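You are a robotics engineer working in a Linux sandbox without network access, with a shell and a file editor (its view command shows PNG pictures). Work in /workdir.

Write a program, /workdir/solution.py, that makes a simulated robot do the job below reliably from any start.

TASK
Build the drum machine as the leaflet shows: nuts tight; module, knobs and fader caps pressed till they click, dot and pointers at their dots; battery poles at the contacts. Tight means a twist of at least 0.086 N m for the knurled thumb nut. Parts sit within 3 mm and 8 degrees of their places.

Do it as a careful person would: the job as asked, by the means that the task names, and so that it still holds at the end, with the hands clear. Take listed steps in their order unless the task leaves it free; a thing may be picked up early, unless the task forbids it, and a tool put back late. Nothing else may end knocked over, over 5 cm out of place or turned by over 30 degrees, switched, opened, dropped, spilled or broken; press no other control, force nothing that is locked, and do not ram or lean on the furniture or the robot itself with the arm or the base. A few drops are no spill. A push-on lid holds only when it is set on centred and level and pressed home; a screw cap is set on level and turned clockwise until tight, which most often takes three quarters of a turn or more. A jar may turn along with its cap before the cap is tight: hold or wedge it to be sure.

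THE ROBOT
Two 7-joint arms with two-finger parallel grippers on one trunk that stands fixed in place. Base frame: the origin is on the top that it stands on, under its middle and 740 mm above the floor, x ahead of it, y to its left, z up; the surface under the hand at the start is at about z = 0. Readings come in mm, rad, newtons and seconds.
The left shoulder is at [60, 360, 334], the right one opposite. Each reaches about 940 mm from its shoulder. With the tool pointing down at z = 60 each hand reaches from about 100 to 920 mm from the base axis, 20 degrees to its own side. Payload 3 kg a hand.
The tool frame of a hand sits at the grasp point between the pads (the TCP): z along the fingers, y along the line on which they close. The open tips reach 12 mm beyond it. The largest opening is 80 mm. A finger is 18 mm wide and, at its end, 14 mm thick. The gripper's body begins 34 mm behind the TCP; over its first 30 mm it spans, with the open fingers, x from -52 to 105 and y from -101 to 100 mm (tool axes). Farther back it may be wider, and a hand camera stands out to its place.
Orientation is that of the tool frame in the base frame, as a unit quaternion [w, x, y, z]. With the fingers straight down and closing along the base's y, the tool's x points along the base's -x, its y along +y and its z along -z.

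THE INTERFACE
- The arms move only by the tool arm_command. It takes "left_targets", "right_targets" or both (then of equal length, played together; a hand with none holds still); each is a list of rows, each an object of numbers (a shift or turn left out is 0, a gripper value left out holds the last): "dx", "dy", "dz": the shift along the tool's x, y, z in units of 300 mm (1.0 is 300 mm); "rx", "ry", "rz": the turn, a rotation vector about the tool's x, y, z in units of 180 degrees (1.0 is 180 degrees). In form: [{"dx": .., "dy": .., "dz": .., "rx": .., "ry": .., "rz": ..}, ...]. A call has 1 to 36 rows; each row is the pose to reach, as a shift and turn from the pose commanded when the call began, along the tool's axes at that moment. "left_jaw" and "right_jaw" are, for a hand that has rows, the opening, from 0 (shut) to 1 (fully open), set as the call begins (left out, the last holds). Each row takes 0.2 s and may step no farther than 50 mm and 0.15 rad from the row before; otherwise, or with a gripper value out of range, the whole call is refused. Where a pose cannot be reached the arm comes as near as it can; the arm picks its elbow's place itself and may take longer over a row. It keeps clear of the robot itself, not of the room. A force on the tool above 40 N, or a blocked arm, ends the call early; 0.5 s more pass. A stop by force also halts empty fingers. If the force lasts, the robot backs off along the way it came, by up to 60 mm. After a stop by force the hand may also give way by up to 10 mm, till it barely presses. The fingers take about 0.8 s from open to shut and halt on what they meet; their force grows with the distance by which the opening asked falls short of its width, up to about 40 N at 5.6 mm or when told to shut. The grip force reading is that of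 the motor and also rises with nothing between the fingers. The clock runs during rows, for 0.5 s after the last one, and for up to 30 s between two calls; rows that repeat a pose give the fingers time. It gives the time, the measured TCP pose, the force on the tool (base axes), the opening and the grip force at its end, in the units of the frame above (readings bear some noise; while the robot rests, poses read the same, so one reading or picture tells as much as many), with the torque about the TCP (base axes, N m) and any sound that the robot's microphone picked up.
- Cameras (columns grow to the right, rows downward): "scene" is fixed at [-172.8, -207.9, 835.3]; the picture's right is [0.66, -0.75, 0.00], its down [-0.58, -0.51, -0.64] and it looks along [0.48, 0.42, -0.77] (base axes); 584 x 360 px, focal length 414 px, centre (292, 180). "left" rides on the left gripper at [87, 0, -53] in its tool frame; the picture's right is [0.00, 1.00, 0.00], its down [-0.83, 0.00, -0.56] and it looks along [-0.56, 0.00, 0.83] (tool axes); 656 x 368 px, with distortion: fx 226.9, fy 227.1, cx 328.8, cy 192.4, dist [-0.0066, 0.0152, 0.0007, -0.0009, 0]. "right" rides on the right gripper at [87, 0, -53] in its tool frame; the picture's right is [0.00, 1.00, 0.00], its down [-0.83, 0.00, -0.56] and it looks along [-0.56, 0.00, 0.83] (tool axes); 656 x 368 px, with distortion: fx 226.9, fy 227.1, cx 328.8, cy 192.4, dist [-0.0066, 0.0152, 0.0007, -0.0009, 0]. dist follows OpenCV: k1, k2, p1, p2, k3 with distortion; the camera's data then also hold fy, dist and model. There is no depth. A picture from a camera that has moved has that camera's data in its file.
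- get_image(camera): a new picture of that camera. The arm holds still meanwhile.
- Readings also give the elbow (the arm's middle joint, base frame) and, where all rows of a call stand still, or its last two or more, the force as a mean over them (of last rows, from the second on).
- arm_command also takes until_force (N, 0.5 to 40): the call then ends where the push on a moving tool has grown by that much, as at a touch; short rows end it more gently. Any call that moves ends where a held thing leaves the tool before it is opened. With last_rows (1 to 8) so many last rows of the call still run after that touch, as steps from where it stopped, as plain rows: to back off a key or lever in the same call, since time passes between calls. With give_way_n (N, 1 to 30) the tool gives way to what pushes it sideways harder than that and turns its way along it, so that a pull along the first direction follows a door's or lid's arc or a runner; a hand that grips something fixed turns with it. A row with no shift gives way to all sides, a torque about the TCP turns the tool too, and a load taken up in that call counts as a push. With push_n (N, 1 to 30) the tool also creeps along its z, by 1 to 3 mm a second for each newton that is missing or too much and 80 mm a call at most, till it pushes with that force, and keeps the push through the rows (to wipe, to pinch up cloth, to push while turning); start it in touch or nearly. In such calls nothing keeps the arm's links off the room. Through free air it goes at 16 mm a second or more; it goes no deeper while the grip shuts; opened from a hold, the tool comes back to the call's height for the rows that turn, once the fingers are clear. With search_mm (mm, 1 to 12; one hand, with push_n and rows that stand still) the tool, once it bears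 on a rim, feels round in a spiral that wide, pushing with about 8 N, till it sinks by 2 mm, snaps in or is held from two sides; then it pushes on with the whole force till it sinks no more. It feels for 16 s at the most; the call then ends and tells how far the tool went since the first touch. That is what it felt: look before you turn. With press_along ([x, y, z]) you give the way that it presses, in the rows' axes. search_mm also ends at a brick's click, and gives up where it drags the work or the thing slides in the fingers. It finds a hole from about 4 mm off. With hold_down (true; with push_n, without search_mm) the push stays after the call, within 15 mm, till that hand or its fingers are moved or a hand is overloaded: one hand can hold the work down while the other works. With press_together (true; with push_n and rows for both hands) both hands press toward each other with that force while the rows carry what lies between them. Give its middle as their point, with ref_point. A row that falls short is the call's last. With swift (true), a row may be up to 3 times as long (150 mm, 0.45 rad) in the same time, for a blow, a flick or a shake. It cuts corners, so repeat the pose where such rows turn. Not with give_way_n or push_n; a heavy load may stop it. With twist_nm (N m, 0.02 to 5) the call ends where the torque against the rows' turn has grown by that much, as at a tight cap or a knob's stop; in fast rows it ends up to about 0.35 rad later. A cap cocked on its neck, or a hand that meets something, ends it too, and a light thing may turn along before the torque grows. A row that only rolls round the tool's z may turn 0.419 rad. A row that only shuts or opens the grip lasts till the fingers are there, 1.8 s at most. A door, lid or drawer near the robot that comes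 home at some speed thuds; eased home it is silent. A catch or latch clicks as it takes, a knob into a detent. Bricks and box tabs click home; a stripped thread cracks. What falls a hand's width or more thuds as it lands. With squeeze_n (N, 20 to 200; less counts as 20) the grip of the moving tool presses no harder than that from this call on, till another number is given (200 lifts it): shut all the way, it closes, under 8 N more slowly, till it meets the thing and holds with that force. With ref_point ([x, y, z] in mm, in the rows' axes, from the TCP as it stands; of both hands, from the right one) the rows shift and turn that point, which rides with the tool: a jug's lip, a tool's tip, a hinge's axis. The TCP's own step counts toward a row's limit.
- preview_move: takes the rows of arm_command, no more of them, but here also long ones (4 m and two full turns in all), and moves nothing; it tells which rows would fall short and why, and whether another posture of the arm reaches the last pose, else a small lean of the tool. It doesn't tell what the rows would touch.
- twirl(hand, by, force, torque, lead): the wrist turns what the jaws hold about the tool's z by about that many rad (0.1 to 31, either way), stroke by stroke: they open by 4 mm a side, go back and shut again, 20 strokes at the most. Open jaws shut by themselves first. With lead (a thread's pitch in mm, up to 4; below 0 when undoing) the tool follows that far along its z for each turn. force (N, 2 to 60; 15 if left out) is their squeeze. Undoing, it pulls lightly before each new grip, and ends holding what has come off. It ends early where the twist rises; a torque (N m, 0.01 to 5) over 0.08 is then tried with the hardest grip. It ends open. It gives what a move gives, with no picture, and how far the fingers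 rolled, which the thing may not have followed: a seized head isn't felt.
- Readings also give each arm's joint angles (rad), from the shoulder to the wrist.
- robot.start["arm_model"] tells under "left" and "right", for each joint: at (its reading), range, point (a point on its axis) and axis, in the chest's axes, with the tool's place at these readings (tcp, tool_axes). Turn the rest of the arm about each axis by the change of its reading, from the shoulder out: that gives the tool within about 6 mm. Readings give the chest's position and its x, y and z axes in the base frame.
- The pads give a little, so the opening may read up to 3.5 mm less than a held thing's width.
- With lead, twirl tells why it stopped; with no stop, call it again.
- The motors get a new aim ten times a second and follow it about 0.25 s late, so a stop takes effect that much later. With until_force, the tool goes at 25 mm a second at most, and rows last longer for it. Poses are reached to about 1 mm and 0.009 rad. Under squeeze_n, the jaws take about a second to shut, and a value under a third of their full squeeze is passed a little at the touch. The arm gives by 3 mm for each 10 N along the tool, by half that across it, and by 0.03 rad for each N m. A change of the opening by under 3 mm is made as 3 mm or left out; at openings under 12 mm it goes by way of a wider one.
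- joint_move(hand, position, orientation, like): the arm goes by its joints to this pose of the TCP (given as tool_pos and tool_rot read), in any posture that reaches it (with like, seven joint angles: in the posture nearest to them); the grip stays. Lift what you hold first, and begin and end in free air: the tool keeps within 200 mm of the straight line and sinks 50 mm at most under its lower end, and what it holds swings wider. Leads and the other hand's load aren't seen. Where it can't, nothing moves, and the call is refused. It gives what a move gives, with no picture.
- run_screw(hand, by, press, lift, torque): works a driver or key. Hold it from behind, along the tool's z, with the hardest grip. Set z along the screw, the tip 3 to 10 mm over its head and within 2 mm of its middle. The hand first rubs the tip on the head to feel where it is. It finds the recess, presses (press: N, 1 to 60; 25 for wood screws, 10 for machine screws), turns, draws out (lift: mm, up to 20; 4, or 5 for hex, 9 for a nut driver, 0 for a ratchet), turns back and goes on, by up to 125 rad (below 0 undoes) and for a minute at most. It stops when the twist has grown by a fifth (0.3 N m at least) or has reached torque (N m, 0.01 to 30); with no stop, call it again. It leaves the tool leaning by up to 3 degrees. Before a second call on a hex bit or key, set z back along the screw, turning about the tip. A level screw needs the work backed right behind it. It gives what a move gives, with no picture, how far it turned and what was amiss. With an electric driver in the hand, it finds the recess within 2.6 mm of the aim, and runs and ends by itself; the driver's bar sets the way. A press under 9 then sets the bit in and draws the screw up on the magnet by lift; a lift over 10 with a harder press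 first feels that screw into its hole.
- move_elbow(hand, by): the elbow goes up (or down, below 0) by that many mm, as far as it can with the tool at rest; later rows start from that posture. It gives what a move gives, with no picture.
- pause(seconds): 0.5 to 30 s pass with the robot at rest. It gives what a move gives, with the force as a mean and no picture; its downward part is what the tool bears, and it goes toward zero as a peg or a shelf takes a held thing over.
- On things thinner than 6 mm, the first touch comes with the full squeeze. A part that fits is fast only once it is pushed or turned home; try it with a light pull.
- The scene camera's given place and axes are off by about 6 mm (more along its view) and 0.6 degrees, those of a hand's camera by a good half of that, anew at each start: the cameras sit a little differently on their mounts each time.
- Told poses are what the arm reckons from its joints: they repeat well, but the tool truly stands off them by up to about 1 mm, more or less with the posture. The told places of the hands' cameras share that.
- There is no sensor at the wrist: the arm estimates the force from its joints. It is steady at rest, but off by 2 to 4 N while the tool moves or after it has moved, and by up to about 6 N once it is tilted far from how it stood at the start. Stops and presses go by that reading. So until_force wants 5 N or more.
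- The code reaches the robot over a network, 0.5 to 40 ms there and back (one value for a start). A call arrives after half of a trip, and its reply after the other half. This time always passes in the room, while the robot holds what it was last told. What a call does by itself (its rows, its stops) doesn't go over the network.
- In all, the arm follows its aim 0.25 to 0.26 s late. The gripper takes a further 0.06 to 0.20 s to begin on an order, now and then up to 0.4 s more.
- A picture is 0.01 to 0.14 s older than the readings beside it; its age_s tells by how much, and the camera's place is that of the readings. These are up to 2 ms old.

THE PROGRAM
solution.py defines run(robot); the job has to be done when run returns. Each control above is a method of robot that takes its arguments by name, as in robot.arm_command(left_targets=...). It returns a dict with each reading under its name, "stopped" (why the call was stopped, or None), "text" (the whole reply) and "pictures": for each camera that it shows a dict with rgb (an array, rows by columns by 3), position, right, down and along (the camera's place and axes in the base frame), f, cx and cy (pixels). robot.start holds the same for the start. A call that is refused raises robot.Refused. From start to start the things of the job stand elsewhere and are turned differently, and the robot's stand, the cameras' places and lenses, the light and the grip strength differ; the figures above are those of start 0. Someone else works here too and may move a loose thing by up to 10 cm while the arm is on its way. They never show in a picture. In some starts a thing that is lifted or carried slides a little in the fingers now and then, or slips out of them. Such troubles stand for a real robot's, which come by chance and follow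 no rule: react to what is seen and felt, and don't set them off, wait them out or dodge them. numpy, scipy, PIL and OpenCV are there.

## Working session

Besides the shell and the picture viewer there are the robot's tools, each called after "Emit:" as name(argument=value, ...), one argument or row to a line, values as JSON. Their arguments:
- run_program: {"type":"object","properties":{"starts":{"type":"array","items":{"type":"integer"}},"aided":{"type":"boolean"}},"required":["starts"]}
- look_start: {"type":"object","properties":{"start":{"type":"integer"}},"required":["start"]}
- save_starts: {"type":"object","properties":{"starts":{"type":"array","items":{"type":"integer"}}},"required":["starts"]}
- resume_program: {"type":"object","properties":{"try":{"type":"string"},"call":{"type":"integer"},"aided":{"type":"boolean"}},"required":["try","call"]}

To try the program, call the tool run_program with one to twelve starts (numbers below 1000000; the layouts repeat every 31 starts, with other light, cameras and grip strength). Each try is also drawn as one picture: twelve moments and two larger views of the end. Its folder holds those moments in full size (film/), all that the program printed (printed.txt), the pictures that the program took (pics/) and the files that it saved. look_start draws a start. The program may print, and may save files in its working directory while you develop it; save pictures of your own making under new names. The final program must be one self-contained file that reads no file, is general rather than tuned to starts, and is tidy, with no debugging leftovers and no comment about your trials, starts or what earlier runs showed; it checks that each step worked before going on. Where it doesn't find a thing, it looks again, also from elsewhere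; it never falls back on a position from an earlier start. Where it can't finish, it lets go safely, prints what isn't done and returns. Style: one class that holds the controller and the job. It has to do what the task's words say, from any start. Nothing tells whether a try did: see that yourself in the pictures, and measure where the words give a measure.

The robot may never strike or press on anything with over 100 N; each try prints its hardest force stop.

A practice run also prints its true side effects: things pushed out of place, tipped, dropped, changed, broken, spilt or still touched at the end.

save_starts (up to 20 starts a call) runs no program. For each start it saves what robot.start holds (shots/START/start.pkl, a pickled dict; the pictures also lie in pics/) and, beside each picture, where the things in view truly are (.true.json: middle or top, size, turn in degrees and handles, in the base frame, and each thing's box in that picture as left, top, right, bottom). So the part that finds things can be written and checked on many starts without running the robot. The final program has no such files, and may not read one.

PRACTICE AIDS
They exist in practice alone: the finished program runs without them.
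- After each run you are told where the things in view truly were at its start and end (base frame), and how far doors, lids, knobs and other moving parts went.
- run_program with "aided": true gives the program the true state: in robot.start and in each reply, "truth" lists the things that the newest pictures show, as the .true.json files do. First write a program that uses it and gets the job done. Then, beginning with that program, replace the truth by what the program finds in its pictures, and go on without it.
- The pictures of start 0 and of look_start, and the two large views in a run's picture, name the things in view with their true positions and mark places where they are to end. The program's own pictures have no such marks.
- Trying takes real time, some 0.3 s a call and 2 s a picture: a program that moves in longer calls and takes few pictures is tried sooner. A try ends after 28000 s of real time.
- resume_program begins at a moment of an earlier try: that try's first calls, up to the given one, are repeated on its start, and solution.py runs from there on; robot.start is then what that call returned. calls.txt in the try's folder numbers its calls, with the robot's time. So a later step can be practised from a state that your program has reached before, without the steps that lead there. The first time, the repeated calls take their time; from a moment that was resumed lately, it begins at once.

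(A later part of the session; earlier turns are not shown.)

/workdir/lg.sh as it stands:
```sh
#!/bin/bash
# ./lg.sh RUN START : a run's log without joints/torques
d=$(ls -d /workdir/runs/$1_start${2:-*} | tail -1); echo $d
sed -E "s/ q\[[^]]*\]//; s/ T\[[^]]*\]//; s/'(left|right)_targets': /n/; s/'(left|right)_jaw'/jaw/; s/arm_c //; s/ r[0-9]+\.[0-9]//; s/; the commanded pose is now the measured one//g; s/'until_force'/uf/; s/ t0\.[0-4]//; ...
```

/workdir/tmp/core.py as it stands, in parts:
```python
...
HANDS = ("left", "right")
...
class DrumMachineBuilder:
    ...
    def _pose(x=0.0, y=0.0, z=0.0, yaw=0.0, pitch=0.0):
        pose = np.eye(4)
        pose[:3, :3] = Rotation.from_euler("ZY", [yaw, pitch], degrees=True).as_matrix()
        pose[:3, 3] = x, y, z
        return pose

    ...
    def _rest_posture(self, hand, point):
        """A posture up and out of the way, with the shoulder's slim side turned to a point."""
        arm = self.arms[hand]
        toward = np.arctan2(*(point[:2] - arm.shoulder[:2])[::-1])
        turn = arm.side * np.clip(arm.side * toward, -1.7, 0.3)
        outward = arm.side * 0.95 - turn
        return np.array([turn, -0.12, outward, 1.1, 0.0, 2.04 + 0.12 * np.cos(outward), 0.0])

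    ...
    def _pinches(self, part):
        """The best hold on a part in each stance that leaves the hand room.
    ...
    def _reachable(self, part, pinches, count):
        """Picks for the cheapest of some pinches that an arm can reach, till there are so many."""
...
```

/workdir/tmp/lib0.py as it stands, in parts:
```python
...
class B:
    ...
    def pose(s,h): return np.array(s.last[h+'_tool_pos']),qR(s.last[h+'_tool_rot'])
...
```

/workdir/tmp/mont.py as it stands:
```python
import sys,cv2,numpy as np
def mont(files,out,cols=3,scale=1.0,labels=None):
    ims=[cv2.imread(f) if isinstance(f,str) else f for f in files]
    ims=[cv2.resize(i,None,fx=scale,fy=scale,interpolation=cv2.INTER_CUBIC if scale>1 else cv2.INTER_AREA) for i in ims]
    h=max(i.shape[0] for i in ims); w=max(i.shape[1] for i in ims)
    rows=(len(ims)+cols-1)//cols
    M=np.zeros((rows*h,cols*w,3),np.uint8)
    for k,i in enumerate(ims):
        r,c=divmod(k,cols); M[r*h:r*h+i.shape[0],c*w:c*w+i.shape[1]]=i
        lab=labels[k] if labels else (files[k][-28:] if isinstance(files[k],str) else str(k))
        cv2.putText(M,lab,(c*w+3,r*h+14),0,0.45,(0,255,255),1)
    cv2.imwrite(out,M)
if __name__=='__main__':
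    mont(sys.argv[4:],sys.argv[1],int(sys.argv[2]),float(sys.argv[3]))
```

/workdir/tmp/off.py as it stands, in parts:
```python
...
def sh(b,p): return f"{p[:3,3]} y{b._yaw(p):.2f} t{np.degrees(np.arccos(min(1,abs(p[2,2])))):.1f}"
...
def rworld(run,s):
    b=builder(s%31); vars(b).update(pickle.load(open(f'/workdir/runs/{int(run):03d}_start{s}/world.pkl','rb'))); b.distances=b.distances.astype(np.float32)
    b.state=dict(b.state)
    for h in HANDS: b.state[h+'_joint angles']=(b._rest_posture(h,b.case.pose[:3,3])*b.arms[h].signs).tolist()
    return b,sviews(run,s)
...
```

```bash
cd /workdir; cat src/60_watch.py src/65_handle.py
```

```text
    # ------------------------------------------------------------------ keeping track

    def _of_sort(self, sort, things):
        return [thing for thing in things if self._sort(thing) == sort]

    def _missing(self, sort):
        """How many parts of a sort are not accounted for."""
        known = [part for part in self.loose if not part.doubts] + [held.thing for held in self.held.values() if held]
        return STOCK.get(sort, 1) - len(self._of_sort(sort, known + self.done))

    def _update(self, view):
        """Brings the small parts' places up to date with a picture: someone may have moved one."""
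        def pixel(part):
            return self._project(view, part.pose[:3, 3] + [0, 0, 8])

        def plain(part):
            steep = np.linalg.norm(view.centre - part.pose[:3, 3]) < 2 * view.centre[2]
            return (part.kind != "plate" and not part.astray and steep
                    and not self._lookup(view.fingers, pixel(part), True))

        seen = list(filter(plain, self._parts_in([view])))
        for part in list(filter(plain, self.loose)):
            same = [other for other in self._of_sort(self._sort(part), seen) if self._apart(other, part) < 16]
            if same and self._apart(same[0], part) > 6:
                part.pose, part.measured = self._alike(part.kind, same[0].pose, part.pose), False
            elif not same and self._lookup(view.table, pixel(part), False):
                self._forget(part)
        for part in seen:
            sort = self._sort(part)
            wanted = len(self._of_sort(sort, self.done)) < STOCK[sort] and self._missing(sort) >= 0
            new = all(self._distance(other, part.pose[:3, 3]) > 6 for other in self.loose)
            if wanted and new and part.score > 0.6 and self._mapped(part) < 40:
                self.loose.append(part)
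                self._unmap([part])

    def _forget(self, part):
        self.loose = [other for other in self.loose if other is not part]

    def _alike(self, kind, pose, like):
        """Of the poses that are all one for a kind of part, the one turned most like another."""
        turn = SYMMETRY[kind] or 1e-3
        return pose @ self._pose(yaw=turn * np.round((self._yaw(like) - self._yaw(pose)) / turn))

    def _locate(self, view, kind, pose, ways, turn=0):
        """Fits a part to a picture: shifted along some ways by some steps, and turned within a range.

        The plate is large enough to be fitted in all six freedoms. The battery's band is as dark as
        a shadow, so it is told by its colour.
        """
        shots = self._part_shots(view, kind)
        if kind == "plate":
            return self._fit(shots, pose, np.eye(6), (9, 6, 3, 2), stiffness=0.5)
        hints = []
        if kind == "battery":
            unbanded = self._coloured(self._tint(view), "orange") | self._coloured(view, "red") | view.table
            band = self._along(self._ring(*MARKS[kind].shape)[::-1], 0.7)
            hints = [(view, cv2.blur(unbanded.astype(np.float32), (3, 3)), lambda pose: band, view.fingers)]
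        turn *= kind != "nut"
        pose = self._hunt(shots + hints, pose, ways, np.arange(-turn / 2, turn / 2 + 1, 4))
        freedoms = [(*way, 0, 0, 0) for way, _ in ways] + [(0, 0, 0, *30 * pose[:3, 2])] * bool(turn)
        fit = self._fit(shots, pose, freedoms, (2, 1.5), stiffness=0.3)
        if hints:
            fit.share = min(fit.share + 0.15, 1 - self._covers(view, unbanded, fit.pose, *MARKS[kind].shape))
        elif kind in MARKS:
            fine = self._fit(shots[1:], fit.pose, freedoms, (1.5, 1.5), stiffness=3.0)
            fit.pose, fit.share = fine.pose, min(fit.share + 0.2, fine.share)
        if kind == "knob" and fit.share > SURE:
            fit.pose = self._pointed(view, fit.pose)
        return fit

    def _pointed(self, view, pose):
        """A knob's pose, turned to the middle line of its pointer where that is well within its top."""
        x, y = np.mgrid[-2.6:2.7:0.2, 2.0:6.6:0.25]
        points = np.dstack([x, y, np.full_like(x, MARKS["knob"].shape[4])])
        line = pose
        for _ in range(3):
            shades = self._sample(view.light, self._project(view, self._apply(line, points)))[..., 0]
            weights = np.maximum(shades - shades.mean(0), 1e-9)
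            middles = np.r_[self._apply(np.linalg.inv(line), pose[:3, 3])[0], (weights * x).sum(0) / weights.sum(0)]
            slope, shift = np.polyfit(np.r_[0, y[0]], middles, 1, w=np.r_[2, np.ones(len(y[0]))])
            line = line @ self._pose(shift, yaw=-np.degrees(slope))
        return pose @ self._pose(yaw=self._yaw(np.linalg.inv(pose) @ line))

    def _covers(self, view, mask, pose, length, width, x, y, z):
        """The share of a level face of a part that a mask covers."""
        points = self._along(self._ring(0.65 * length, 0.65 * width, x, y, z), 1.0)[:, :3]
        return self._lookup(mask, self._project(view, self._apply(pose, points)), False).mean()

    def _measure(self, view, part):
        """Finds just how a part stands on the table, and tells whether it does so the right way up."""
        ways = [(way, np.arange(-13, 14)) for way in np.eye(3)[:2]]
        plate = part.kind == "plate"
        fit = self._locate(view, part.kind, part.pose if plate else self._standing(part),
                           ways, HANDLING[part.kind].turn)
        part.astray = fit.share < (SURE if plate else UPRIGHT)
        if not part.astray:
            part.pose, part.measured, part.doubts = fit.pose, True, 0
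        elif plate:
            self._forget(part)
        return not part.astray

    def _level_pad(self, view, seat):
        """The fit of a pad on a seat; it has no share if the picture looks more like a pad cocked on its switch."""
        shots = self._part_shots(view, "pad")
        cocked = [self._fit(shots, seat @ self._pose(yaw=yaw) @ self._pose(2.6, 0, 3, pitch=9),
                            ON_TABLE, (3, 2, 1.5), stiffness=1.0)
                  for yaw in range(0, 360, 90)]
        fit = self._fit(shots, seat, ON_TABLE, (2.5, 1.5), stiffness=1.0)
        fit.share *= fit.share > max(other.share for other in cocked) - 0.15
        return fit

    def _on_seat(self, view, step):
        """The pose of a step's part if a picture shows it on its seat or a little above it, else None."""
        ways = [(np.eye(3)[2], np.arange(-2, 7, 0.5)), (view.tool[:3, 1], np.arange(-2, 2.5, 0.5))]
        fit = (self._level_pad(view, self._seat(step)) if step.kind == "pad"
               else self._locate(view, step.kind, self._seat(step), ways, 360 if step.kind == "knob" else 24))
        length, width, _, top, x, y, _ = SOLIDS[step.kind][0]
        coloured = self._covers(view, self._coloured(self._tint(view), step.colour), fit.pose, length, width, x, y, top)
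        return fit.pose if fit.share > SURE and (step.kind == "plate" or coloured > 0.25) else None

    def _track_case(self, view, hide=()):
        """Finds just how the case stands, for the hand that took a picture over it; tells whether it is there.

        A little height and tilt are let in as well: they take up the arm's own errors in this posture.
        """
        shots = self._case_shots(view, hide)
        level = self._pose(*self.case.pose[:2, 3], 0.0, self._yaw(self.case.pose))
        rough = self._fit(shots, level, ON_TABLE, (7, 4, 2, 2))
        fine = self._fit(shots[:1], rough.pose, np.diag([1, 1, 0.75, 0.2, 0.2, 1]), (3, 2, 2), stiffness=2.0)
        if max(rough.share, fine.share - 0.25) < SURE:
            self._find_case(view.camera)
            return False
        self.case.pose = fine.pose
        return True

    def _find_case(self, hand):
        """Looks for the case from high above, near its last place."""
        x, y = self.case.pose[:2, 3]
        for dx, dy in ((0, 0), (80, -80), (80, 80)):
            view = self._look(hand, x + dx, y + dy)
            case = view and self._find_large("case", [view])
            if case:
                self.case.pose = case.pose
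                return
        raise self.Trouble("the case is not to be seen")

    def _search(self, sort, first=()):
        """Looks for a missing part of some sort: from some spots first, then all over the table."""
        hands = sorted(HANDS, key=self.parked.__contains__)
        examined = []
        for hand, *spot in [*first, *((hand, *spot) for hand in hands for spot in SURVEY_SPOTS[hand])]:
            with suppress(self.Trouble):
                self._take_over(hand, np.array(spot))
                view = self._look(hand, *spot)
                if view:
                    self._seek(view, sort, examined)
            if self._missing(sort) <= 0:
                return

    def _seek(self, view, sort, examined):
        """Adds the parts of a sort that a picture shows; those that are in doubt are examined, once."""
        if sort[0] == "plate":
            self.loose += filter(None, [self._find_plate(view) or self._find_large("plate", [view])])
            return
        self._update(view)
        for part in self._suspects(view, sort):
            if self._missing(sort) > 0 and all(self._apart(part, other) > 25 for other in examined):
                examined.append(part)
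                if self._examine(part):
                    self.loose.append(part)

    # ------------------------------------------------------------------ handling

    def _close_by(self, hand, pose):
        """Whether a hand is about straight over a pose."""
        change = self._between(self.aim[hand], self._raised(pose, self.aim[hand][2, 3] - pose[2, 3]))
        return np.linalg.norm(change[:3]) < 20 and np.linalg.norm(change[3:]) < 12

    def _hover(self, pick):
        """Brings a hand over a part and measures it; tells whether it can be taken as planned."""
        part = pick.part
        view = self._view_from(pick)
        self._update(view)
        if not any(part is other for other in self.loose):
            return False
        if not self._measure(view, part):
            self.barred.append(pick)
            return False
        return bool(self._close_by(pick.hand, part.pose @ pick.grip)
                    and self._pick(pick.hand, part, pick.grip, pick.opening, slack=SLACK))

    def _grasp(self, pick):
        """Shuts a hand on the part under it, and finds how that sits in the fingers."""
        hand, part = pick.hand, pick.part
        grip = part.pose @ pick.grip
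        sight = part.pose[:3, 3] - self._apply(self.aim[hand], CAMERA)
        self._line(hand, self._raised(grip, self.aim[hand][2, 3] - grip[2, 3] - 8), grip,
                   opening=pick.opening, until_force=12)
        part.measured = False
        self._expect_at(hand, grip)
        width = self._jaws(hand, 0, squeeze_n=200)
        if not 7 < width < pick.opening - 2.5:
            raise self.Trouble(f"the fingers did not shut on the {part.kind}")
        part.astray |= part.kind == "pad" and width > self._span("pad", pick.grip) + 1.5
        if not part.astray:
            part.pose = self._centred(hand, part.kind, part.pose, sight)
        self._forget(part)
        self.held[hand] = SimpleNamespace(thing=part, pose=np.linalg.inv(self._tool(hand)) @ part.pose,
                                          width=width, chances=2)

    def _centred(self, hand, kind, pose, sight):
        """The pose of a part that the fingers have shut on, given the line of sight on which it was seen before.

        They hide too much of a pad for a picture to add anything.
        """
        tool = self._tool(hand)
        across = tool[:3, 1]
        middle = self._apply(pose, (*HANDLE, 0) if kind == "plate" else (0, 0, 0))
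        pose = self._shifted(pose, *(across * (across @ (tool[:3, 3] - middle))))
        ways = [(sight / np.linalg.norm(sight), np.arange(-2.5, 3, 0.5)), (across, (-0.5, 0, 0.5))]
        fit = kind != "pad" and self._locate(self._snap(hand), kind, pose, ways, 64 * (kind == "knob"))
        return fit.pose if fit and fit.share > SURE else pose

    def _pick_up(self, pick):
        hand = pick.hand
        with self._trying(hand, pick.pose):
            self._grasp(pick)
        self._line(hand, self._raised(self.aim[hand], pick.pose[2, 3] - self.aim[hand][2, 3]), rest=0)

    def _check_hold(self, view):
        """Follows a part that has slid down or turned in the fingers; tells whether the picture shows it."""
        held = self.held[view.camera]
        kind = held.thing.kind
        ways = [(np.eye(3)[2], np.arange(-9, 2.5, 0.5)), (view.tool[:3, 1], (-0.5, 0, 0.5))]
        slips = product(range(-35, 36, 7), (0, 4, 8)) if kind == "plate" else [(0, 0)]
        fits = [self._locate(view, kind, view.tool @ self._pose(pitch=swing) @ self._pose(z=slide) @ held.pose,
                             ways, 120 * (kind == "knob")) for swing, slide in slips]
        fit = max(fits, key=lambda fit: fit.matched)
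        if fit.share > SURE:
            held.pose = np.linalg.inv(view.tool) @ fit.pose
        return fit.share > SURE

    def _let_go(self, hand, free):
        """Opens the fingers by so much and draws them straight up."""
        self.held[hand] = None
        self._jaws(hand, self.state[hand + "_width"] + free)
        self._draw_up(hand)

    def _draw_up(self, hand):
        self.aim[hand] = self._tool(hand)
        height = CARRY_HEIGHT + 22 - self.aim[hand][2, 3]
        if height > 5:
            self._line(hand, self._raised(self.aim[hand], max(height, 30)), rest=2)
            self.aim[hand] = self._tool(hand)

    def _set_down(self, hand, spots):
        """Sets what a hand holds on the table, in the handiest of some poses."""
        held = self.held[hand]
        poses = [spot @ np.linalg.inv(held.pose) for spot in spots]
        goals = [(self._dip(hand, pose, 0.0, held.width + 10, (), self._joints(hand), SLACK), pose) for pose in poses]
        for goal, pose in sorted((pair for pair in goals if pair[0]), key=lambda pair: pair[0].cost):
            self._update(self._view_from(goal))
            if self._dip(hand, pose, 0.0, held.width + 10, (), slack=SLACK):
                self._line(hand, self._raised(pose, 20), until_force=12, rest=0)
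                self._expect_at(hand, self._raised(pose, 20))
                self._line(hand, self._raised(pose, -1), step=2.5, until_force=8)
                held.thing.pose = self._tool(hand) @ held.pose
                held.thing.pose = self._standing(held.thing)
                self.loose.append(held.thing)
                return self._let_go(hand, 8.0)
        raise self.Trouble(f"there is no room to set the {held.thing.kind} down")

    def _put_aside(self, hand, lean=0.0):
        """Sets what a hand holds down at a free place: upright, or if it has fallen, with the tool at some lean."""
        held = self.held[hand]
        spots = []
        for yaw in range(0, 360, 45):
            pose = (self._down(0, 0, 0, yaw, lean) if held.thing.astray
                    else self._pose(yaw=yaw) @ np.linalg.inv(held.pose))
            lying = pose @ held.pose
            lowest = min(self._apply(lying, self._corners(*SOLIDS[held.thing.kind]))[:, 2].min(),
                         self._apply(pose, self._finger_points(held.width / 2))[:, 2].min() - 2.5,
                         (self._apply(pose, HAND_SPHERES[:, :3])[:, 2] - HAND_SPHERES[:, 3]).min() - 5)
            spots += [self._shifted(lying, *(spot[:2, 3] - lying[:2, 3]), -lowest * held.thing.astray)
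                      for spot in self._spots(held.thing, self._yaw(lying), [hand])]
        self._set_down(hand, spots)

    def _in_case(self, hand):
        """The pose of what a hand holds, in the case's frame."""
        return np.linalg.inv(self.case.pose) @ self._tool(hand) @ self.held[hand].pose

    def _insert(self, hand, step, grip):
        """Lowers the part in a hand onto its seat, feeling for the way in if it bears on a rim."""
        def sunk():
            return self.clicked and way.push or self._in_case(hand)[2, 3] < rest + 1.8

        way = HANDLING[step.kind]
        rest = way.rest + self._crowding(step, grip)
        pose = self._seat(step) @ grip
        over = self._shifted(pose, z=way.entry + 4 - step.seat[2])
        with self._trying(hand, self.aim[hand]):
            self._line(hand, self._shifted(pose, z=self.aim[hand][2, 3] - pose[2, 3] - 2), over, until_force=12)
            self._expect_at(hand, over)
        self._align(hand, over)
        self.clicked, self.run = False, 0.0
        self._line(hand, self._shifted(self.aim[hand], z=rest - 0.7 - way.entry - 4), step=2.5, until_force=9)
        if not sunk() and step.kind not in ("pad", "plate"):
            self._play(hand, [self.aim[hand]] * 3, push_n=8, search_mm=3)
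        if not sunk():
            self.shaken |= step.kind == "plate"
            raise self.Trouble(f"the {step.kind} does not go into its seat")

    def _point(self, hand):
        """Turns the knob in a hand on its shaft till it points at its dot."""
        for allowed in (1.2, 1.5, 2.5, 4.0):
            seen = self._check_hold(self._snap(hand))
            askew = self._yaw(self._in_case(hand))
            if abs(askew) < allowed:
                return seen or self._misgive("the knob's pointer is not to be seen")
            knob = self.aim[hand] @ self.held[hand].pose
            self._line(hand, knob @ self._pose(yaw=-askew) @ np.linalg.inv(self.held[hand].pose), rest=2)
        raise self.Trouble("the knob does not turn to its dot")

    def _press(self, hand, step):
        """Presses the part in a hand till it clicks."""
        for more in (0, 3, 6):
            if not self.clicked:
                self._play(hand, [self.aim[hand]] * 10, push_n=HANDLING[step.kind].push + more)
        if not self.clicked:
            self._misgive(f"the {step.kind} does not click")

    def _roll(self, hand, place, yaw, turn, opening=None, wait=0, **options):
        """Rolls a hand at a place by a turn that ends at a yaw, after some rows' wait for the jaws."""
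        count = int(abs(turn) / 23.5) + 1
        rows = [self._down(*place, yaw + turn * (row / count - 1)) for row in range(1, count + 1)]
        self._play(hand, [self.aim[hand]] * wait + rows, opening, **options)
        self._expect_at(hand, rows[-1])

    def _screw(self, hand, step):
        """Runs the nut in a hand down its stud in strokes of the wrist, shorter ones after a hitch, and tightens it."""
        back, on = self._stroke(hand, self._joints(hand))
        if back + on < 45:
            raise self.Trouble("the wrist has no room to turn the nut")
        if self.run:
            back, on = np.array([back, on]) * min(80 / (back + on), 1)
        end = self._yaw(self.aim[hand]) - on
        nut = self._tool(hand) @ self.held[hand].pose
        axis = (*nut[:2, 3], self._seat(step)[2, 3] + HANDLING["nut"].tips + TIP + 2)
        opening = SOLIDS["nut"][0][0] + HANDLING["nut"].free
        self.held[hand] = None
        self._jaws(hand, opening)
        self._line(hand, self._down(*axis, end + on), rest=0)
        turn = on
        while self.run < FREE_RUN:
            self.run += turn
            self._roll(hand, axis, end, -turn, 0, 2, squeeze_n=20)
            if self.state[hand + "_width"] < 10:
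                raise self.Trouble("the nut is not on its stud")
            turn = np.clip(FREE_RUN - self.run, 30, back + on) if self.run < FREE_RUN else min(back + on, 150)
            self._roll(hand, axis, end + turn, turn, opening, 1)
        for _ in range(int(1500 / turn)):
            self.run += turn
            self._call("twirl", hand=hand, by=np.radians(turn), torque=NUT_TORQUE, lead=PITCH)
            self.aim[hand] = self._tool(hand)
            if "torque asked" in self.state["text"]:
                return
            self._line(hand, self._down(*axis, end + turn), opening=opening, rest=0)
        raise self.Trouble("the nut does not get tight")
```

```bash
cd /workdir; cat src/68_stray.py src/30_motion.py src/20_kin.py; cat tmp/t205.py
```

```text
    # ------------------------------------------------------------------ parts that have fallen

    def _middle(self, part):
        """The middle of a part, or of the plate's handle."""
        _, _, foot, top, x, y, _ = SOLIDS[part.kind][part.kind == "plate"]
        return self._apply(part.pose, (x, y, (foot + top) / 2))

    def _standing(self, part):
        """The pose that a part would have if it stood upright on the table where it is."""
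        pose = self._pose(*self._middle(part)[:2], 0.0, np.degrees(np.arctan2(*part.pose[1::-1, 0])))
        return pose @ self._pose(*np.negative(SOLIDS[part.kind][part.kind == "plate"][4:6]))

    def _fitted(self):
        """The parts on the case that the plate does not cover."""
        covered = ("module", "battery") * any(step.kind == "plate" for step in self.done)
        return [self._thing(*self._sort(step), self._seat(step)) for step in self.done if step.kind not in covered]

    def _unexplained(self, view, colour, part=None):
        """The patches of a colour that no known thing, other than a given part, accounts for."""
        known = [hull for other in self.loose + self._fitted() if other.colour == colour and other is not part
                 for hull in self._hulls(other.kind, other.pose)]
        return self._blobs(self._tint(view), colour, ~self._paint(view, known, grow=2), filled=0.25)

    def _suspects(self, view, sort):
        """Where a view may show a part of some sort, on the table or on the case; the likeliest first."""
        case = self._paint(view, self._hulls("case", self.case.pose, BULK))
        matches = [self._match(view, blob, sort[0], 30.0 * self._lookup(case, blob.middle, False))
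                   for blob in self._unexplained(view, sort[1])]
        parts = [self._thing(*sort, pose, cover) for cover, pose in matches if cover > 0.3]
        return sorted((part for part in parts if self._mapped(part) < 60), key=lambda part: -part.score)[:3]

    def _find_plate(self, view):
        """The loose plate, however it lies, from its pale patch in a picture; or None."""
        fits = []
        for blob, level in product(self._blobs(self._tint(view), "cream"), (3.0, 30.0, 50.0)):
            outline = np.float32([self._backproject(view, pixel, level)[:2] for pixel in blob.hull])
            middle, sides, yaw = cv2.minAreaRect(outline)
            if 150 < min(sides) and max(sides) < 260:
                fits += [self._fit(self._part_shots(view, "plate"), self._pose(*middle, level - 3, yaw + turn),
                                   np.eye(6), (9, 6, 4, 3, 2, 2), stiffness=0.1) for turn in range(0, 360, 90)]
        best = max(fits, key=lambda fit: fit.matched, default=None)
        return self._thing("plate", "cream", best.pose, best.share) if best and best.share > 0.6 else None

    def _examine(self, part):
        """Fits a part that may lie anyhow to its outline from three sides; tells whether it is there."""
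        middle = self._middle(part)
        ways = self._ring(2, 0)[:, :2].T
        outlines = []
        for view in self._circle(HANDS, self._pose(*middle[:2]), 3):
            blobs = [blob for blob in self._unexplained(view, part.colour, part)
                     if np.linalg.norm(self._backproject(view, blob.middle, middle[2]) - middle) < 30]
            if blobs:
                largest = max(blobs, key=lambda blob: blob.area)
                pieces = [blob.hull for blob in blobs if blob is largest or part.kind == "module"]
                outlines.append((view, (np.vstack(pieces) @ ways).max(0) + 1.0))
        if len(outlines) < 2:
            return False
        inside = self._apply(np.linalg.inv(part.pose), middle)
        corners = self._corners(*SOLIDS[part.kind]) - inside
        firm = 0.1 if self._aloft(part) else 1.0

        def misses(twist, start):
            """Marks and shadows only cut into an outline, and on the table a part lies on a face."""
            points = self._apply(self._twisted(start, twist), corners)
            beyond = np.concatenate([(self._project(view, points) @ ways).max(0) - reach for view, reach in outlines])
            lift = points[:, 2].min() - np.clip(points[:, 2].min(), 0, SOLIDS[part.kind][0][2] if firm == 1 else 60)
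            return np.r_[np.where(beyond > 0, np.log1p(np.abs(beyond)), beyond),
                         np.tile([*firm * twist[3:5] / 4, lift], 3)]

        turns = np.array([[0, 0, 0], [180, 0, 0], [90, 0, 0], [0, 90, 0]])
        starts = [self._pose(*middle, yaw) @ self._twisted(np.eye(4), np.r_[0, 0, 0, turn])
                  for turn in turns for yaw in range(0, 360, 45)]
        fit, start = min(((least_squares(misses, np.zeros(6), loss="soft_l1", args=(start,), max_nfev=30), start)
                          for start in starts), key=lambda pair: pair[0].cost)
        if np.abs(fit.fun).mean() > 1.3:
            return False
        part.pose = self._twisted(start, fit.x) @ self._pose(*-inside)
        part.astray, part.doubts = True, 0
        if not self._aloft(part):
            self._confirm([view for view, _ in outlines], part)
        return True

    def _confirm(self, views, part):
        """Takes a part to stand upright if most of some pictures show that."""
        copies = [self._thing(*self._sort(part), part.pose) for _ in views]
        upright = [copy for view, copy in zip(views, copies) if self._measure(view, copy)]
        part.astray = part.inverted or 2 * len(upright) < len(views)
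        if not part.astray:
            part.pose, part.measured, part.doubts = upright[0].pose, True, 0

    def _look_closer(self, parts):
        """Maps what stands round some parts that no hand can get at."""
        self._relent()
        for part in parts:
            part.doubts += 1
        for part in parts:
            views = self._circle(HANDS, self._pose(*self._middle(part)[:2]), 4)
            self._carve(views)
            if part.kind != "plate" and not part.astray:
                self._confirm(views, part)

    def _aloft(self, part):
        """Whether a part lies on the case, or on something else that is not the table."""
        points = self._outline("plate", part.pose) if part.kind == "plate" else self._middle(part)[None]
        return bool(self._distance(self.case, points * [1, 1, 0] + [0, 0, 20]).min() < 0 or points[:, 2].min() > 27)

    def _under(self, part):
        """What a hand that takes a part has to come close to."""
        return [part, self.case] if self._aloft(part) else [part]

    def _tipping(self, part, pinch):
        """The tool's lean at which a fallen part is best set down from a pinch, and what that costs.

        A part on its head is to come on its side, any other on its foot or head. It is tipped on the
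        way that it went before, and never stood on its end.
        """
        length, width = SOLIDS[part.kind][0][:2]
        upright = abs(part.pose[2, 2])
        on_head = upright > 0.9 and not self._aloft(part)
        onward = (part.pose @ pinch.grip)[:3, 1] @ part.axis * (not 0.35 < upright < 0.9)
        costs = {}
        for end in LEANS[1:]:
            rises = np.abs(self._down(0, 0, 0, 0, end) @ np.linalg.inv(pinch.grip))[2]
            costs[end] = (14 * (rises[2] if on_head else 1 - rises[2] ** 2) + 8 * rises[0] * (0 < width < length)
                          - 6 * onward * np.clip((end - pinch.lean) / 60, -1, 1) + abs(end) / 40)
        return min(costs.items(), key=lambda pair: pair[1])

    def _right(self, part):
        """Takes a fallen part off the case, or tips it over on to its next side."""
        if part.kind != "plate" and not self._examine(part):
            part.astray, part.doubts = False, part.doubts + 1
            if self._aloft(part):
                self._forget(part)
            return
        if not (part.astray or self._aloft(part)):
            return
        pinches = self._pinches(part)
        for pinch in pinches:
            pinch.end, cost = self._tipping(part, pinch)
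            pinch.cost += cost
        pick = self._cheapest(self._reachable(part, pinches, 6))
        if not pick:
            self._look_closer([part])
            raise self.Trouble(f"neither hand can get hold of the fallen {part.kind}")
        if part.astray:
            self._view_from(pick)
        elif not self._hover(pick):
            return
        self._pick_up(pick)
        part.inverted = False
        turn = pick.pinch.end - pick.pinch.lean
        axis = [0, np.sign(turn), 0] if abs(turn) > 40 else part.axis @ self.aim[pick.hand][:3, :3]
        self._put_aside(pick.hand, pick.pinch.end)
        part.axis = self.aim[pick.hand][:3, :3] @ axis

    # ------------------------------------------------------------------ moves

    def _call(self, control, **arguments):
        try:
            self.state = getattr(self.robot, control)(**arguments)
        except self.robot.Refused as refusal:
            raise self.Trouble(f"{control} was refused: {refusal}") from refusal
        self.clicked |= any(sound in self.state["text"].partition("heard:")[2] for sound in ("snap", "click"))
        for hand, held in self.held.items():
            if held and (self.state[hand + "_width"] < held.width - 5 or "left the tool" in str(self.state["stopped"])):
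                self.held[hand], self.lost = None, SimpleNamespace(thing=held.thing, hand=hand)
                self.shaken = True
                raise self.Trouble(f"the {held.thing.kind} slipped out of the fingers")
        return self.state

    def _play(self, hand, poses, opening=None, **options):
        """Takes a hand through poses in one call, and keeps track of the pose last commanded."""
        start = self.aim[hand]
        rows = []
        for pose in poses:
            twist = self._between(start, pose).reshape(2, 3) @ start[:3, :3] / [[300.0], [180.0]]
            rows.append(dict(zip(("dx", "dy", "dz", "rx", "ry", "rz"), twist.ravel().tolist())))
        options[hand + "_targets"] = rows
        if opening is not None:
            options[hand + "_jaw"] = float(np.clip(opening / FULL_OPENING, 0, 1))
        reply = self._call("arm_command", **options)
        cut = reply["stopped"] or "push_n" in options or "out of reach" in reply["text"]
        self.aim[hand] = self._tool(hand) if cut else poses[-1]
        self.berth += 4 * ("would meet" in reply["text"])
        return reply

    def _line(self, hand, *corners, step=40.0, rest=1, **options):
        """Moves a hand straight from pose to pose, by so many mm a row, and rests at the last for some rows."""
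        poses = []
        for start, end in zip((self.aim[hand], *corners), corners):
            twist = self._between(start, end)
            count = int(np.ceil(max(np.linalg.norm(twist[:3]) / step, np.linalg.norm(twist[3:]) / 7.5, 1)))
            poses += [self._twisted(start, twist * row / count) for row in range(1, count + 1)]
        return self._play(hand, poses + poses[-1:] * rest, **options)

    def _align(self, hand, pose):
        """Brings a hand level with a pose more closely than one move does, by coming in anew where it is off."""
        for _ in range(8):
            miss = self._between(self._tool(hand), pose)[:2]
            off = np.abs(miss) > 0.25
            if not off.any():
                return
            aim = self._shifted(self.aim[hand], *(0.4 * miss * off))
            self._play(hand, [self._shifted(aim, *(-3.0 * np.sign(miss) * off)), aim, aim])

    def _jaws(self, hand, opening, **options):
        self._play(hand, [self.aim[hand]], opening, **options)
        return self.state[hand + "_width"]

    def _swing(self, hand, pose, joints):
        """Goes by the joints to a pose, in the posture given; tells whether the robot took that on."""
        x, y, z, w = Rotation.from_matrix(pose[:3, :3]).as_quat().tolist()
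        try:
            reply = self._call("joint_move", hand=hand, position=pose[:3, 3].tolist(), orientation=[w, x, y, z],
                               like=(joints * self.arms[hand].signs).tolist())
        except self.Trouble:
            if self.lost:
                raise
            return False
        self.aim[hand] = self._tool(hand) if reply["stopped"] else pose
        self._expect_at(hand, pose)
        return True

    # ------------------------------------------------------------------ kinematics

    def _read_arm(self, hand):
        """Shoulder, joint ranges and the signs that mirror this arm into a common convention."""
        model = self.robot.start["arm_model"][hand]
        mirror = np.sign(model["axis"][0][2])
        signs = np.array([mirror, 1, mirror, 1, mirror, 1, mirror])
        shoulder = np.array(model["point"][1]) + [0, 0, self.robot.start["chest position"][2]]
        return SimpleNamespace(shoulder=shoulder, signs=signs, side=np.sign(shoulder[1]),
                               limits=np.sort(np.array(model["range"]) * signs[:, None]) + [0.05, -0.05])

    def _joints(self, hand):
        return np.array(self.state[hand + "_joint angles"]) * self.arms[hand].signs

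    def _tool(self, hand):
        w, x, y, z = self.state[hand + "_tool_rot"]
        pose = np.eye(4)
        pose[:3, :3] = Rotation.from_quat([x, y, z, w]).as_matrix()
        pose[:3, 3] = self.state[hand + "_tool_pos"]
        return pose

    @staticmethod
    def _turns(axis, angles):
        """Rotation matrices about y or z, one for each angle."""
        cos, sin = np.cos(angles), np.sin(angles)
        zero, one = np.zeros_like(cos), np.ones_like(cos)
        rows = ([cos, -sin, zero, sin, cos, zero, zero, zero, one] if axis == "z"
                else [cos, zero, sin, zero, one, zero, -sin, zero, cos])
        return np.stack(rows, -1).reshape(-1, 3, 3)

    def _chain(self, hand, joints):
        """Link rotations, elbow, wrist and tool poses for rows of joint angles."""
        joints = np.atleast_2d(joints)
        links, turn = [], np.eye(3)
        for axis, angles in zip("zyzyzyz", joints.T):
            turn = turn @ self._turns(axis, angles)
            links.append(turn)
        elbow = self.arms[hand].shoulder + links[2] @ UPPER_ARM
        wrist = elbow + links[3] @ FOREARM
        tool = np.tile(np.eye(4), (len(joints), 1, 1))
        tool[:, :3, :3], tool[:, :3, 3] = links[6], wrist + links[5] @ WRIST
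        return SimpleNamespace(links=links, elbow=elbow, wrist=wrist, tool=tool)

    def _solve(self, hand, pose):
        """All postures that reach a pose, in closed form for a sweep of the last joint."""
        arm = self.arms[hand]
        q7 = np.tile(np.arange(*arm.limits[6], 0.02), 2)
        branch = np.repeat([1, -1], len(q7) // 2)
        link6 = pose[:3, :3] @ self._turns("z", -q7)
        back = arm.shoulder - pose[:3, 3] + link6 @ WRIST
        upper, fore = np.linalg.norm(UPPER_ARM), np.linalg.norm(FOREARM)
        straight = np.arctan2(*UPPER_ARM[::2]) - np.arctan2(*FOREARM[::2])
        with np.errstate(invalid="ignore"):
            q4 = straight + np.arccos(((back ** 2).sum(1) - upper ** 2 - fore ** 2) / (2 * upper * fore))
            seen4 = -(self._turns("y", -q4) @ UPPER_ARM + FOREARM)
            seen6 = np.einsum("nji,nj->ni", link6, back)
            q6 = (branch * np.arccos(seen4[:, 2] / np.hypot(seen6[:, 0], seen6[:, 2]))
                  - np.arctan2(seen6[:, 0], seen6[:, 2]))
        seen5 = np.einsum("nij,nj->ni", self._turns("y", q6), seen6)
        q5 = np.arctan2(0.0, seen4[:, 0]) - np.arctan2(seen5[:, 1], seen5[:, 0])
        link3 = link6 @ self._turns("y", -q6) @ self._turns("z", -q5) @ self._turns("y", -q4)
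        found = []
        for lean in (1, -1):
            q1 = np.arctan2(lean * link3[:, 1, 2], lean * link3[:, 0, 2])
            q2 = lean * np.arccos(np.clip(link3[:, 2, 2], -1, 1))
            q3 = np.arctan2(lean * link3[:, 2, 1], -lean * link3[:, 2, 0])
            found.append(np.c_[q1, q2, q3, q4, q5, q6, q7])
        found = np.vstack(found)
        found[:, :6] = (found[:, :6] + np.pi) % (2 * np.pi) - np.pi
        return found[((found >= arm.limits[:, 0]) & (found <= arm.limits[:, 1])).all(1)]

    def _strain(self, hand, joints):
        """How awkward postures are: twisted, with the elbow low, or near a joint's end."""
        limits = self.arms[hand].limits
        slack = np.minimum(joints - limits[:, 0], limits[:, 1] - joints)
        slack[:, 3] = np.minimum(2 * slack[:, 3], joints[:, 3] - 0.45)
        sideways = np.abs(self._chain(hand, joints).links[3][:, 2, 1])
        return (0.3 * np.abs(joints[:, 2]) + 0.5 * np.abs(joints[:, 4]) + 4 * sideways ** 2
                + 60 * (np.maximum(0.2 - slack, 0) ** 2).sum(1))
from off import *
import time
b=builder(16); vars(b).update(pickle.load(open('w1008.pkl','rb')))
b.state=dict(b.state)
for h in HANDS: b.state[h+'_joint angles']=(b._rest_posture(h,np.array([183,-398.]))*b.arms[h].signs).tolist()
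nut=min(b.loose,key=lambda p:np.linalg.norm(p.pose[:2,3]-[183,-398]))
b.loose=[p for p in b.loose if p.kind in('knob','cap') or p is nut]; b.done=STEPS[:12]
for x in (182,184):
  for berth,lee in ((12,8),(16,8),(20,8),(12,10),(16,10),(20,10),(16,12),(20,12)):
    nut.pose=b._pose(x,-398.5); b.berth,b.leeway=berth,lee
    t=time.time(); P=b._pinches(nut); R=b._reachable(nut,P,100)
    print(x,berth,lee,len(P),len(R),'%.1fs'%(time.time()-t),[(r.hand[0],sh(b,nut.pose@r.grip)[-14:],round(r.opening),round(float(r.cost),1),round(float(r.gap))) for r in R[:5]])
```

```bash
cd /workdir; ./lg.sh 053 357 | grep -n "HOVER left" | head; ./lg.sh 053 357 | sed -n '/HOVER left/,/HOVER right/p' | head -40 | cut -c1-280; cat runs/053_start357/printed.txt; cat tmp/off.py | head -80
```

```text
308: HOVER left [182.4 -398.77 0. ] y-0.0 grip [0.1 0. 19.42] y180.0 t27.0 w 29 cost 13.5
322: HOVER left [182.58 -398.41 0. ] y-0.0 grip [4.1 0. 17.28] y180.0 t20.0 w 29 cost 13.0
698: HOVER left [182.39 -398.91 0. ] y-0.0 grip [0.1 0. 19.42] y180.0 t27.0 w 29 cost 13.4
712: HOVER left [182.79 -398.61 0. ] y-0.0 grip [4.1 0. 17.28] y180.0 t20.0 w 29 cost 12.9
 HOVER left [182.4 -398.77 0. ] y-0.0 grip [0.1 0. 19.42] y180.0 t27.0 w 29 cost 13.5
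 #201 joint r {} -> [386.6 -364.2 193.4] y-161.8 F[2.8, -1.2, -0.5] w80.0 g0.0 t354 head pan, tilt: [-0.028, 1.133]
 #202 joint r {} -> [394.7 -387.4 256.5] y178.9 F[1.0, 0.9, -0.1] w80.0 g0.0 t355 head pan, tilt: [-0.028, 1.133]
 #203 joint r {} -> [475.2 -695.8 600.5] y71.7 F[0.8, -0.2, 0.3] w80.0 g0.0 t358 head pan, tilt: [-0.028, 1.133]
 #204 joint r {} -> [364.4 -683.4 600.1] y1.0 F[2.9, -1.1, -0.9] w80.0 g0.0 t360 head pan, tilt: [-0.028, 1.133]
 #205 joint r {} -> [282. -720.7 723.5] y-54.1 t4.6 F[2.1, -1.3, 0.1] w80.0 g0.0 t362 head pan, tilt: [-0.028, 1.133]
 #206 joint l {} -> [569.8 149.1 599.3] y-59.2 F[-0.6, 0.9, 0.9] w80.0 g0.1 t365 head pan, tilt: [-0.028, 1.133]
 #207 joint l {} -> [224.1 -396.9 102.1] y-178.9 t25.5 F[-0.4, -1.0, 0.7] w80.0 g0.1 t368 head pan, tilt: [-0.028, 1.133]
 #208 l {n1} -> [216.9 -398.5 94.6] y179.8 t26.8 F[1.4, 0.4, 1.6] w80.0 g0.1 t368 head pan, tilt: [-0.028, 1.133]
 #209 l {n1} -> [216.8 -398.5 94.5] y179.8 t26.8 F[1.4, 0.4, 1.5] w80.0 g0.1 t369 head pan, tilt: [-0.028, 1.133]
 #210 pic 41 left hover nut
 fit 2 2 [182.67 -398.48 0. ] y-0.0 d [0.27 0.28 0. 0. 0. 0. ] 45 0.94
 fit 1 2 [182.58 -398.41 0. ] y-0.0 d [-0.09 0.07 0. 0. 0. 0. ] 24 1.0
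 HOVERED False 12.0 6 [182.58 -398.41 0. ] True
 HOVER left [182.58 -398.41 0. ] y-0.0 grip [4.1 0. 17.28] y180.0 t20.0 w 29 cost 13.0
 #211 l {n1} -> [212.6 -398.6 92.3] y179.8 t20.0 F[1.1, 0.4, 0.0] w80.0 g0.1 t376 head pan, tilt: [-0.028, 1.133]
 #212 l {n1} -> [212.7 -398.6 92.1] y179.8 t20.0 F[0.7, -0.8, 1.0] w80.0 g0.0 t377 head pan, tilt: [-0.028, 1.133]
 #213 pic 42 left hover nut
 fit 2 2 [182.93 -398.7 0. ] y-0.0 d [0.36 -0.29 0. 0. 0. 0. ] 48 1.0
 fit 1 2 [182.75 -398.81 0. ] y-0.0 d [-0.19 -0.11 0. 0. 0. 0. ] 24 1.0
 HOVERED True 12.0 6 [182.75 -398.81 0. ] True
 #214 l {uf: 12, n4, jaw: 29.1} -> [210.8 -398.5 87.1] y179.9 t20.0 F[0.7, -1.3, -0.6] w28.8 g0.2 t378 STOP stopped in row 2 (left hand): the arm was blocked (arm near the other arm) head pan, tilt: [-0.028, 1.133] || stopped in row 2 (left hand): the arm was blocked (arm near th
TROUBLE attempt the left hand did not arrive: stopped in row 2 (left hand): the arm was blocked (arm near the other arm) @ ['_fetch', '_pick_up', '_pick_up', '_grasp', '_grasp', '_expect_at']
 #215 l {n3} -> [221.2 -398.5 117.3] y179.9 t20.0 F[0.6, 0.6, 0.8] w28.8 g0.1 t379 head pan, tilt: [-0.028, 1.133] |
 #216 l {n4} -> [292.2 -328.8 161.8] y179.8 t19.8 F[1.8, 0.0, 1.0] w28.8 g0.0 t381 head pan, tilt: [-0.028, 1.133] |
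STEP 0 nut yellow t381 real 498 call 216
 HOVER right [182.75 -398.81 0. ] y-0.0 grip [4.1 0. 17.28] y180.0 t20.0 w 29 cost 25.2
 HOVER left [182.39 -398.91 0. ] y-0.0 grip [0.1 0. 19.42] y180.0 t27.0 w 29 cost 13.4
 #470 joint r {} -> [392.7 -329.7 161.4] y44.9 F[2.5, -1.7, 1.1] w34.2 g0.0 t831 head pan, tilt: [-0.028, 1.133] |
 #471 joint r {} -> [465.1 -466.3 216.4] y42.5 F[1.8, 0.3, 0.7] w34.2 g0.0 t832 head pan, tilt: [-0.028, 1.133] |
 #472 joint r {} -> [478.6 -616.5 560.7] y-40.3 F[1.2, -0.8, 0.5] w34.2 g0.0 t835 head pan, tilt: [-0.028, 1.133] |
 #473 joint r {} -> [282.6 -720.8 723. ] y-54.3 t4.4 F[1.8, 0.2, 0.4] w34.2 g0.0 t838 head pan, tilt: [-0.028, 1.133] |
 #474 joint l {} -> [568.8 148.6 599.1] y-59.3 F[1.8, -1.7, -1.3] w28.8 g0.1 t841 head pan, tilt: [-0.028, 1.133] |
 #475 joint l {} -> [223.6 -396.8 102.4] y-179.2 t25.8 F[0.4, -1.1, 1.5] w28.8 g0.1 t843 head pan, tilt: [-0.028, 1.133] |
 #476 l {n1} -> [216.2 -398.7 94.3] y-179.9 t26.9 F[0.4, -0.6, -0.8] w28.8 g0.0 t844 head pan, tilt: [-0.028, 1.133] |
 #477 l {n1} -> [216.5 -398.7 94.8] y-179.9 t26.9 F[1.1, 0.3, -0.8] w28.8 g0.1 t845 head pan, tilt: [-0.028, 1.133] |
 #478 pic 87 left hover nut
NEW knob black [261.31 -369.13] 0.64
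 fit 2 2 [182.88 -398.65 0. ] y-0.0 d [-0.51 0.26 0. 0. 0. 0. ] 44 0.92
 fit 1 2 [182.79 -398.61 0. ] y-0.0 d [-0.1 0.04 0. 0. 0. 0. ] 24 1.0
n bring the {step.kind} to its seat")
<run_path>.DrumMachineBuilder.Trouble: neither hand can bring the nut to its seat

import sys,pickle,numpy as np,cv2
sys.path.insert(0,'/workdir/tmp')
from types import SimpleNamespace as NS
from core import *
from mont import mont
np.set_printoptions(precision=2, suppress=True, linewidth=220)
def builder(start=5,cls=DrumMachineBuilder):
    st=pickle.load(open(f'/workdir/shots/{start}/start.pkl','rb'))
    return cls(NS(start=st))
def blur(v):
    w=NS(**vars(v)); w.raw=v.rgb; w.rgb=cv2.GaussianBlur(v.rgb.astype(np.float32),(0,0),.6); w.light=cv2.GaussianBlur((v.rgb.astype(np.float32)/255)**2.2,(0,0),.6); return w
def views(run):
    import glob
    d=glob.glob(f'/workdir/runs/{int(run):03d}_*')[0]
    return [blur(v) for v in pickle.load(open(d+'/pics.pkl','rb'))]
def oldview(p):
    T=np.eye(4); T[:3,3],T[:3,:3]=p[p['cam']+'_pose']
    return blur(NS(camera=p['cam'],rgb=p['rgb'],centre=np.array(p['position'],float),axes=np.stack([p['right'],p['down'],p['along']],1),focal=np.array([p['f'],p.get('fy',p['f'])]),middle=np.array([p['cx'],p['cy']]),dist=np.array(p.get('dist',np.zeros(5))),tool=T,width=p[p['cam']+'_w'],tag=p['tag']))
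def gam(im,g=0.65): return (255*(np.clip(im,0,255)/255.)**g).astype(np.uint8)
def crop(b,v,centre,half=40,s=5,pts=(),g=.65,mount=None):
    u=b._project(v,centre,mount); x0,y0=u-half
    M=np.array([[s,0,-x0*s],[0,s,-y0*s]],float)
    im=np.ascontiguousarray(gam(cv2.warpAffine(v.raw,M,(int(2*half*s),)*2,flags=cv2.INTER_CUBIC),g)[...,::-1])
    for P,col in pts:
        for q in (b._project(v,P,mount) if P.shape[1]==3 else P): cv2.circle(im,(int(round((q[0]-x0)*s)),int(round((q[1]-y0)*s))),1,col,-1)
    return im
def ortho(b,v,pose,box,s=4,z=0,g=.65):
    x0,x1,y0,y1=box
    X,Y=np.meshgrid(x0+(np.arange(int((x1-x0)*s))+.5)/s,y1-(np.arange(int((y1-y0)*s))+.5)/s)
    uv=b._project(v,b._apply(pose,np.stack([X,Y,np.full_like(X,z)],-1))).astype(np.float32)
    return np.ascontiguousarray(gam(cv2.remap(v.raw,uv[...,0],uv[...,1],cv2.INTER_CUBIC),g)[...,::-1])
def sh(b,p): return f"{p[:3,3]} y{b._yaw(p):.2f} t{np.degrees(np.arccos(min(1,abs(p[2,2])))):.1f}"
def sviews(run,s):
    return [blur(v) for v in pickle.load(open(f'/workdir/runs/{int(run):03d}_start{s}/pics.pkl','rb'))]
import glob
def world(s):
    d=sorted(glob.glob(f'/workdir/runs/0[23][07-9]_start{s}/world.pkl'))[-1]
    b=builder(s); vars(b).update(pickle.load(open(d,'rb'))); b.distances=b.distances.astype(np.float32)
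    V=[blur(v) for v in pickle.load(open(d.replace('world','pics'),'rb'))]
    b.state=dict(b.state)
    for h in HANDS: b.state[h+'_joint angles']=(b._rest_posture(h,b.case.pose[:3,3])*b.arms[h].signs).tolist()
    return b,V
import os
_world=world
def world(s,fresh=False):
    b,V=_world(s); f=f'/workdir/tmp/map{s}.pkl'
    if fresh or not os.path.exists(f):
        b.solid[:]=True; b._carve(V[:-4]); pickle.dump((np.packbits(b.solid),b.distances.astype(np.float16)),open(f,'wb'))
    so,d=pickle.load(open(f,'rb')); b.solid=np.unpackbits(so)[:b.solid.size].reshape(b.solid.shape)>0; b.distances=d.astype(np.float32)
    return b,V

import json,re
class Lazy:
    def __init__(s,d):
        s.files=sorted([f for f in glob.glob(d+'/pics/*.png') if not os.path.basename(f).startswith('000')],key=lambda f:int(os.path.basename(f).split('_')[0]))
        if os.path.exists(d+'/meta.pkl'): s.meta=pickle.load(open(d+'/meta.pkl','rb'))
        else:
            s.meta=[]; w={'l':80.,'r':80.}; case=pickle.load(open(d+'/world.pkl','rb'))['case'].pose
            for l in open(d+'/log.txt'):
                m=re.match(r' +#\d+ \S+ ([lr]) \{.* w([-\d.]+) g',l)
                if m: w[m[1]]=float(m[2])
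                m=re.match(r' +#\d+ pic (\d+) (\w+) (.*)',l)
                if m:
                    p=json.load(open(s.files[int(m[1])][:-3]+'json')); ax=np.stack([p['right'],p['down'],p['along']],1)
                    T=np.eye(4); T[:3,:3]=ax@np.array([[0,1,0],[-.829,0,-.559],[-.559,0,.829]]); T[:3,3]=p['position']-T[:3,:3]@CAMERA
                    s.meta.append(NS(camera=m[2],centre=np.array(p['position']),axes=ax,focal=np.array([p['f'],p['fy']]),middle=np.array([p['cx'],p['cy']]),dist=np.array(p['dist'],float),tool=T,width=w[m[2][0]],tag=m[3],index=int(m[1]),case=case,loose=[],done=0,truth=None))
    def __len__(s): return len(s.meta)
    def __getitem__(s,i):
        if isinstance(i,slice): return [s[k] for k in range(*i.indices(len(s)))]
        v=NS(**vars(s.meta[i])); v.rgb=cv2.imread(s.files[s.meta[i].index])[...,::-1].copy(); return blur(v)
_sviews=sviews
def sviews(run,s):
    d=f'/workdir/runs/{int(run):03d}_start{s}'
    return _sviews(run,s) if int(run)<36 else Lazy(d)
def rworld(run,s):
    b=builder(s%31); vars(b).update(pickle.load(open(f'/workdir/runs/{int(run):03d}_start{s}/world.pkl','rb'))); b.distances=b.distances.astype(np.float32)
    b.state=dict(b.state)
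    for h in HANDS: b.state[h+'_joint angles']=(b._rest_posture(h,b.case.pose[:3,3])*b.arms[h].signs).tolist()
    return b,sviews(run,s)
_world2=world
```

```bash
cd /workdir/tmp; cat ed.py; cat > t206.py <<'E'
from off import *
import time
for run,s in ((53,357),(53,419)):
  b,V=rworld(run,s)
  nut=min(b.loose,key=lambda p:np.linalg.norm(p.pose[:2,3]-[183,-398]))
  for h in HANDS: b.state[h+'_joint angles']=(b._rest_posture(h,np.array([183,-398.]))*b.arms[h].signs).tolist()
  for berth,lee in ((20,6),(16,8),(12,10),(20,12),(24,12)):
    nut.pose=b._pose(182.6,-398.5); b.berth,b.leeway=berth,lee
    t=time.time(); P=b._pinches(nut); R=b._reachable(nut,P,6)
    print(s,berth,lee,len(P),len(R),'%.1fs'%(time.time()-t))
    for r in R[:6]: print('    ',r.hand[0],sh(b,nut.pose@r.grip),round(r.opening),round(float(r.cost),1),round(float(r.gap)))
E
python3 t206.py
```

```text
def sub(f,a,b,n=1):
    f='/workdir/'+f; s=open(f).read(); assert a in s,(f,a); open(f,'w').write(s.replace(a,b,n))
def func(f,name,new):
    """replaces a whole method"""
    import re
    f='/workdir/'+f; s=open(f).read()
    m=re.search(r'(    @\w+\n)?    def '+name+r'\(.*?(?=\n\n    (def |@|# ---)|\n*\Z)',s,re.S); assert m,(f,name)
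    open(f,'w').write(s[:m.start()]+new.strip('\n')+s[m.end():])

def drop(f,name):
    import re
    f='/workdir/'+f; s=open(f).read()
    m=re.search(r'\n\n(    @\w+\n)?    def '+name+r'\(.*?(?=\n\n    (def |@|# ---)|\n*\Z)',s,re.S); assert m,(f,name)
    open(f,'w').write(s[:m.start()]+s[m.end():])
357 20 6 0 0 3.0s
357 16 8 0 0 2.9s
357 12 10 5 6 3.1s
     l [ 186.7  -398.5    17.28] y180.00 t20.0 29 13.4 40
     l [ 183.84 -386.5    21.64] y180.00 t27.0 51 17.7 52
     r [ 186.7  -398.5    17.28] y180.00 t20.0 29 25.2 35
     r [ 190.09 -405.99   17.57] y135.00 t20.0 29 27.0 39
     r [ 208.68 -395.68   17.57] y120.00 t20.0 75 31.1 41
     r [ 174.89 -421.76   19.63] y150.00 t20.0 75 31.7 35
357 20 12 2 2 3.0s
     l [ 193.2  -410.5    17.57] y180.00 t20.0 51 17.5 49
     r [ 193.2  -410.5    17.57] y180.00 t20.0 51 28.7 44
357 24 12 0 0 2.9s
419 20 6 0 0 3.1s
419 16 8 2 3 3.0s
     l [ 183.84 -398.5    21.64] y180.00 t27.0 29 14.1 54
     l [ 187.56 -410.5    19.63] y180.00 t20.0 51 16.6 44
     r [ 187.56 -410.5    19.63] y180.00 t20.0 51 28.2 39
419 12 10 3 5 3.2s
     l [ 181.34 -398.5    16.74] y180.00 t27.0 29 12.1 51
     l [ 186.7  -398.5    17.28] y180.00 t20.0 29 13.1 40
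     l [ 187.39 -397.22   19.63] y-165.00 t20.0 29 14.3 38
     r [ 186.7  -398.5    17.28] y180.00 t20.0 29 24.8 35
     r [ 187.39 -397.22   19.63] y-165.00 t20.0 29 25.8 33
419 20 12 2 2 3.1s
     l [ 193.2  -410.5    17.57] y180.00 t20.0 51 16.9 49
     r [ 193.2  -410.5    17.57] y180.00 t20.0 51 28.0 44
419 24 12 0 0 2.8s
```

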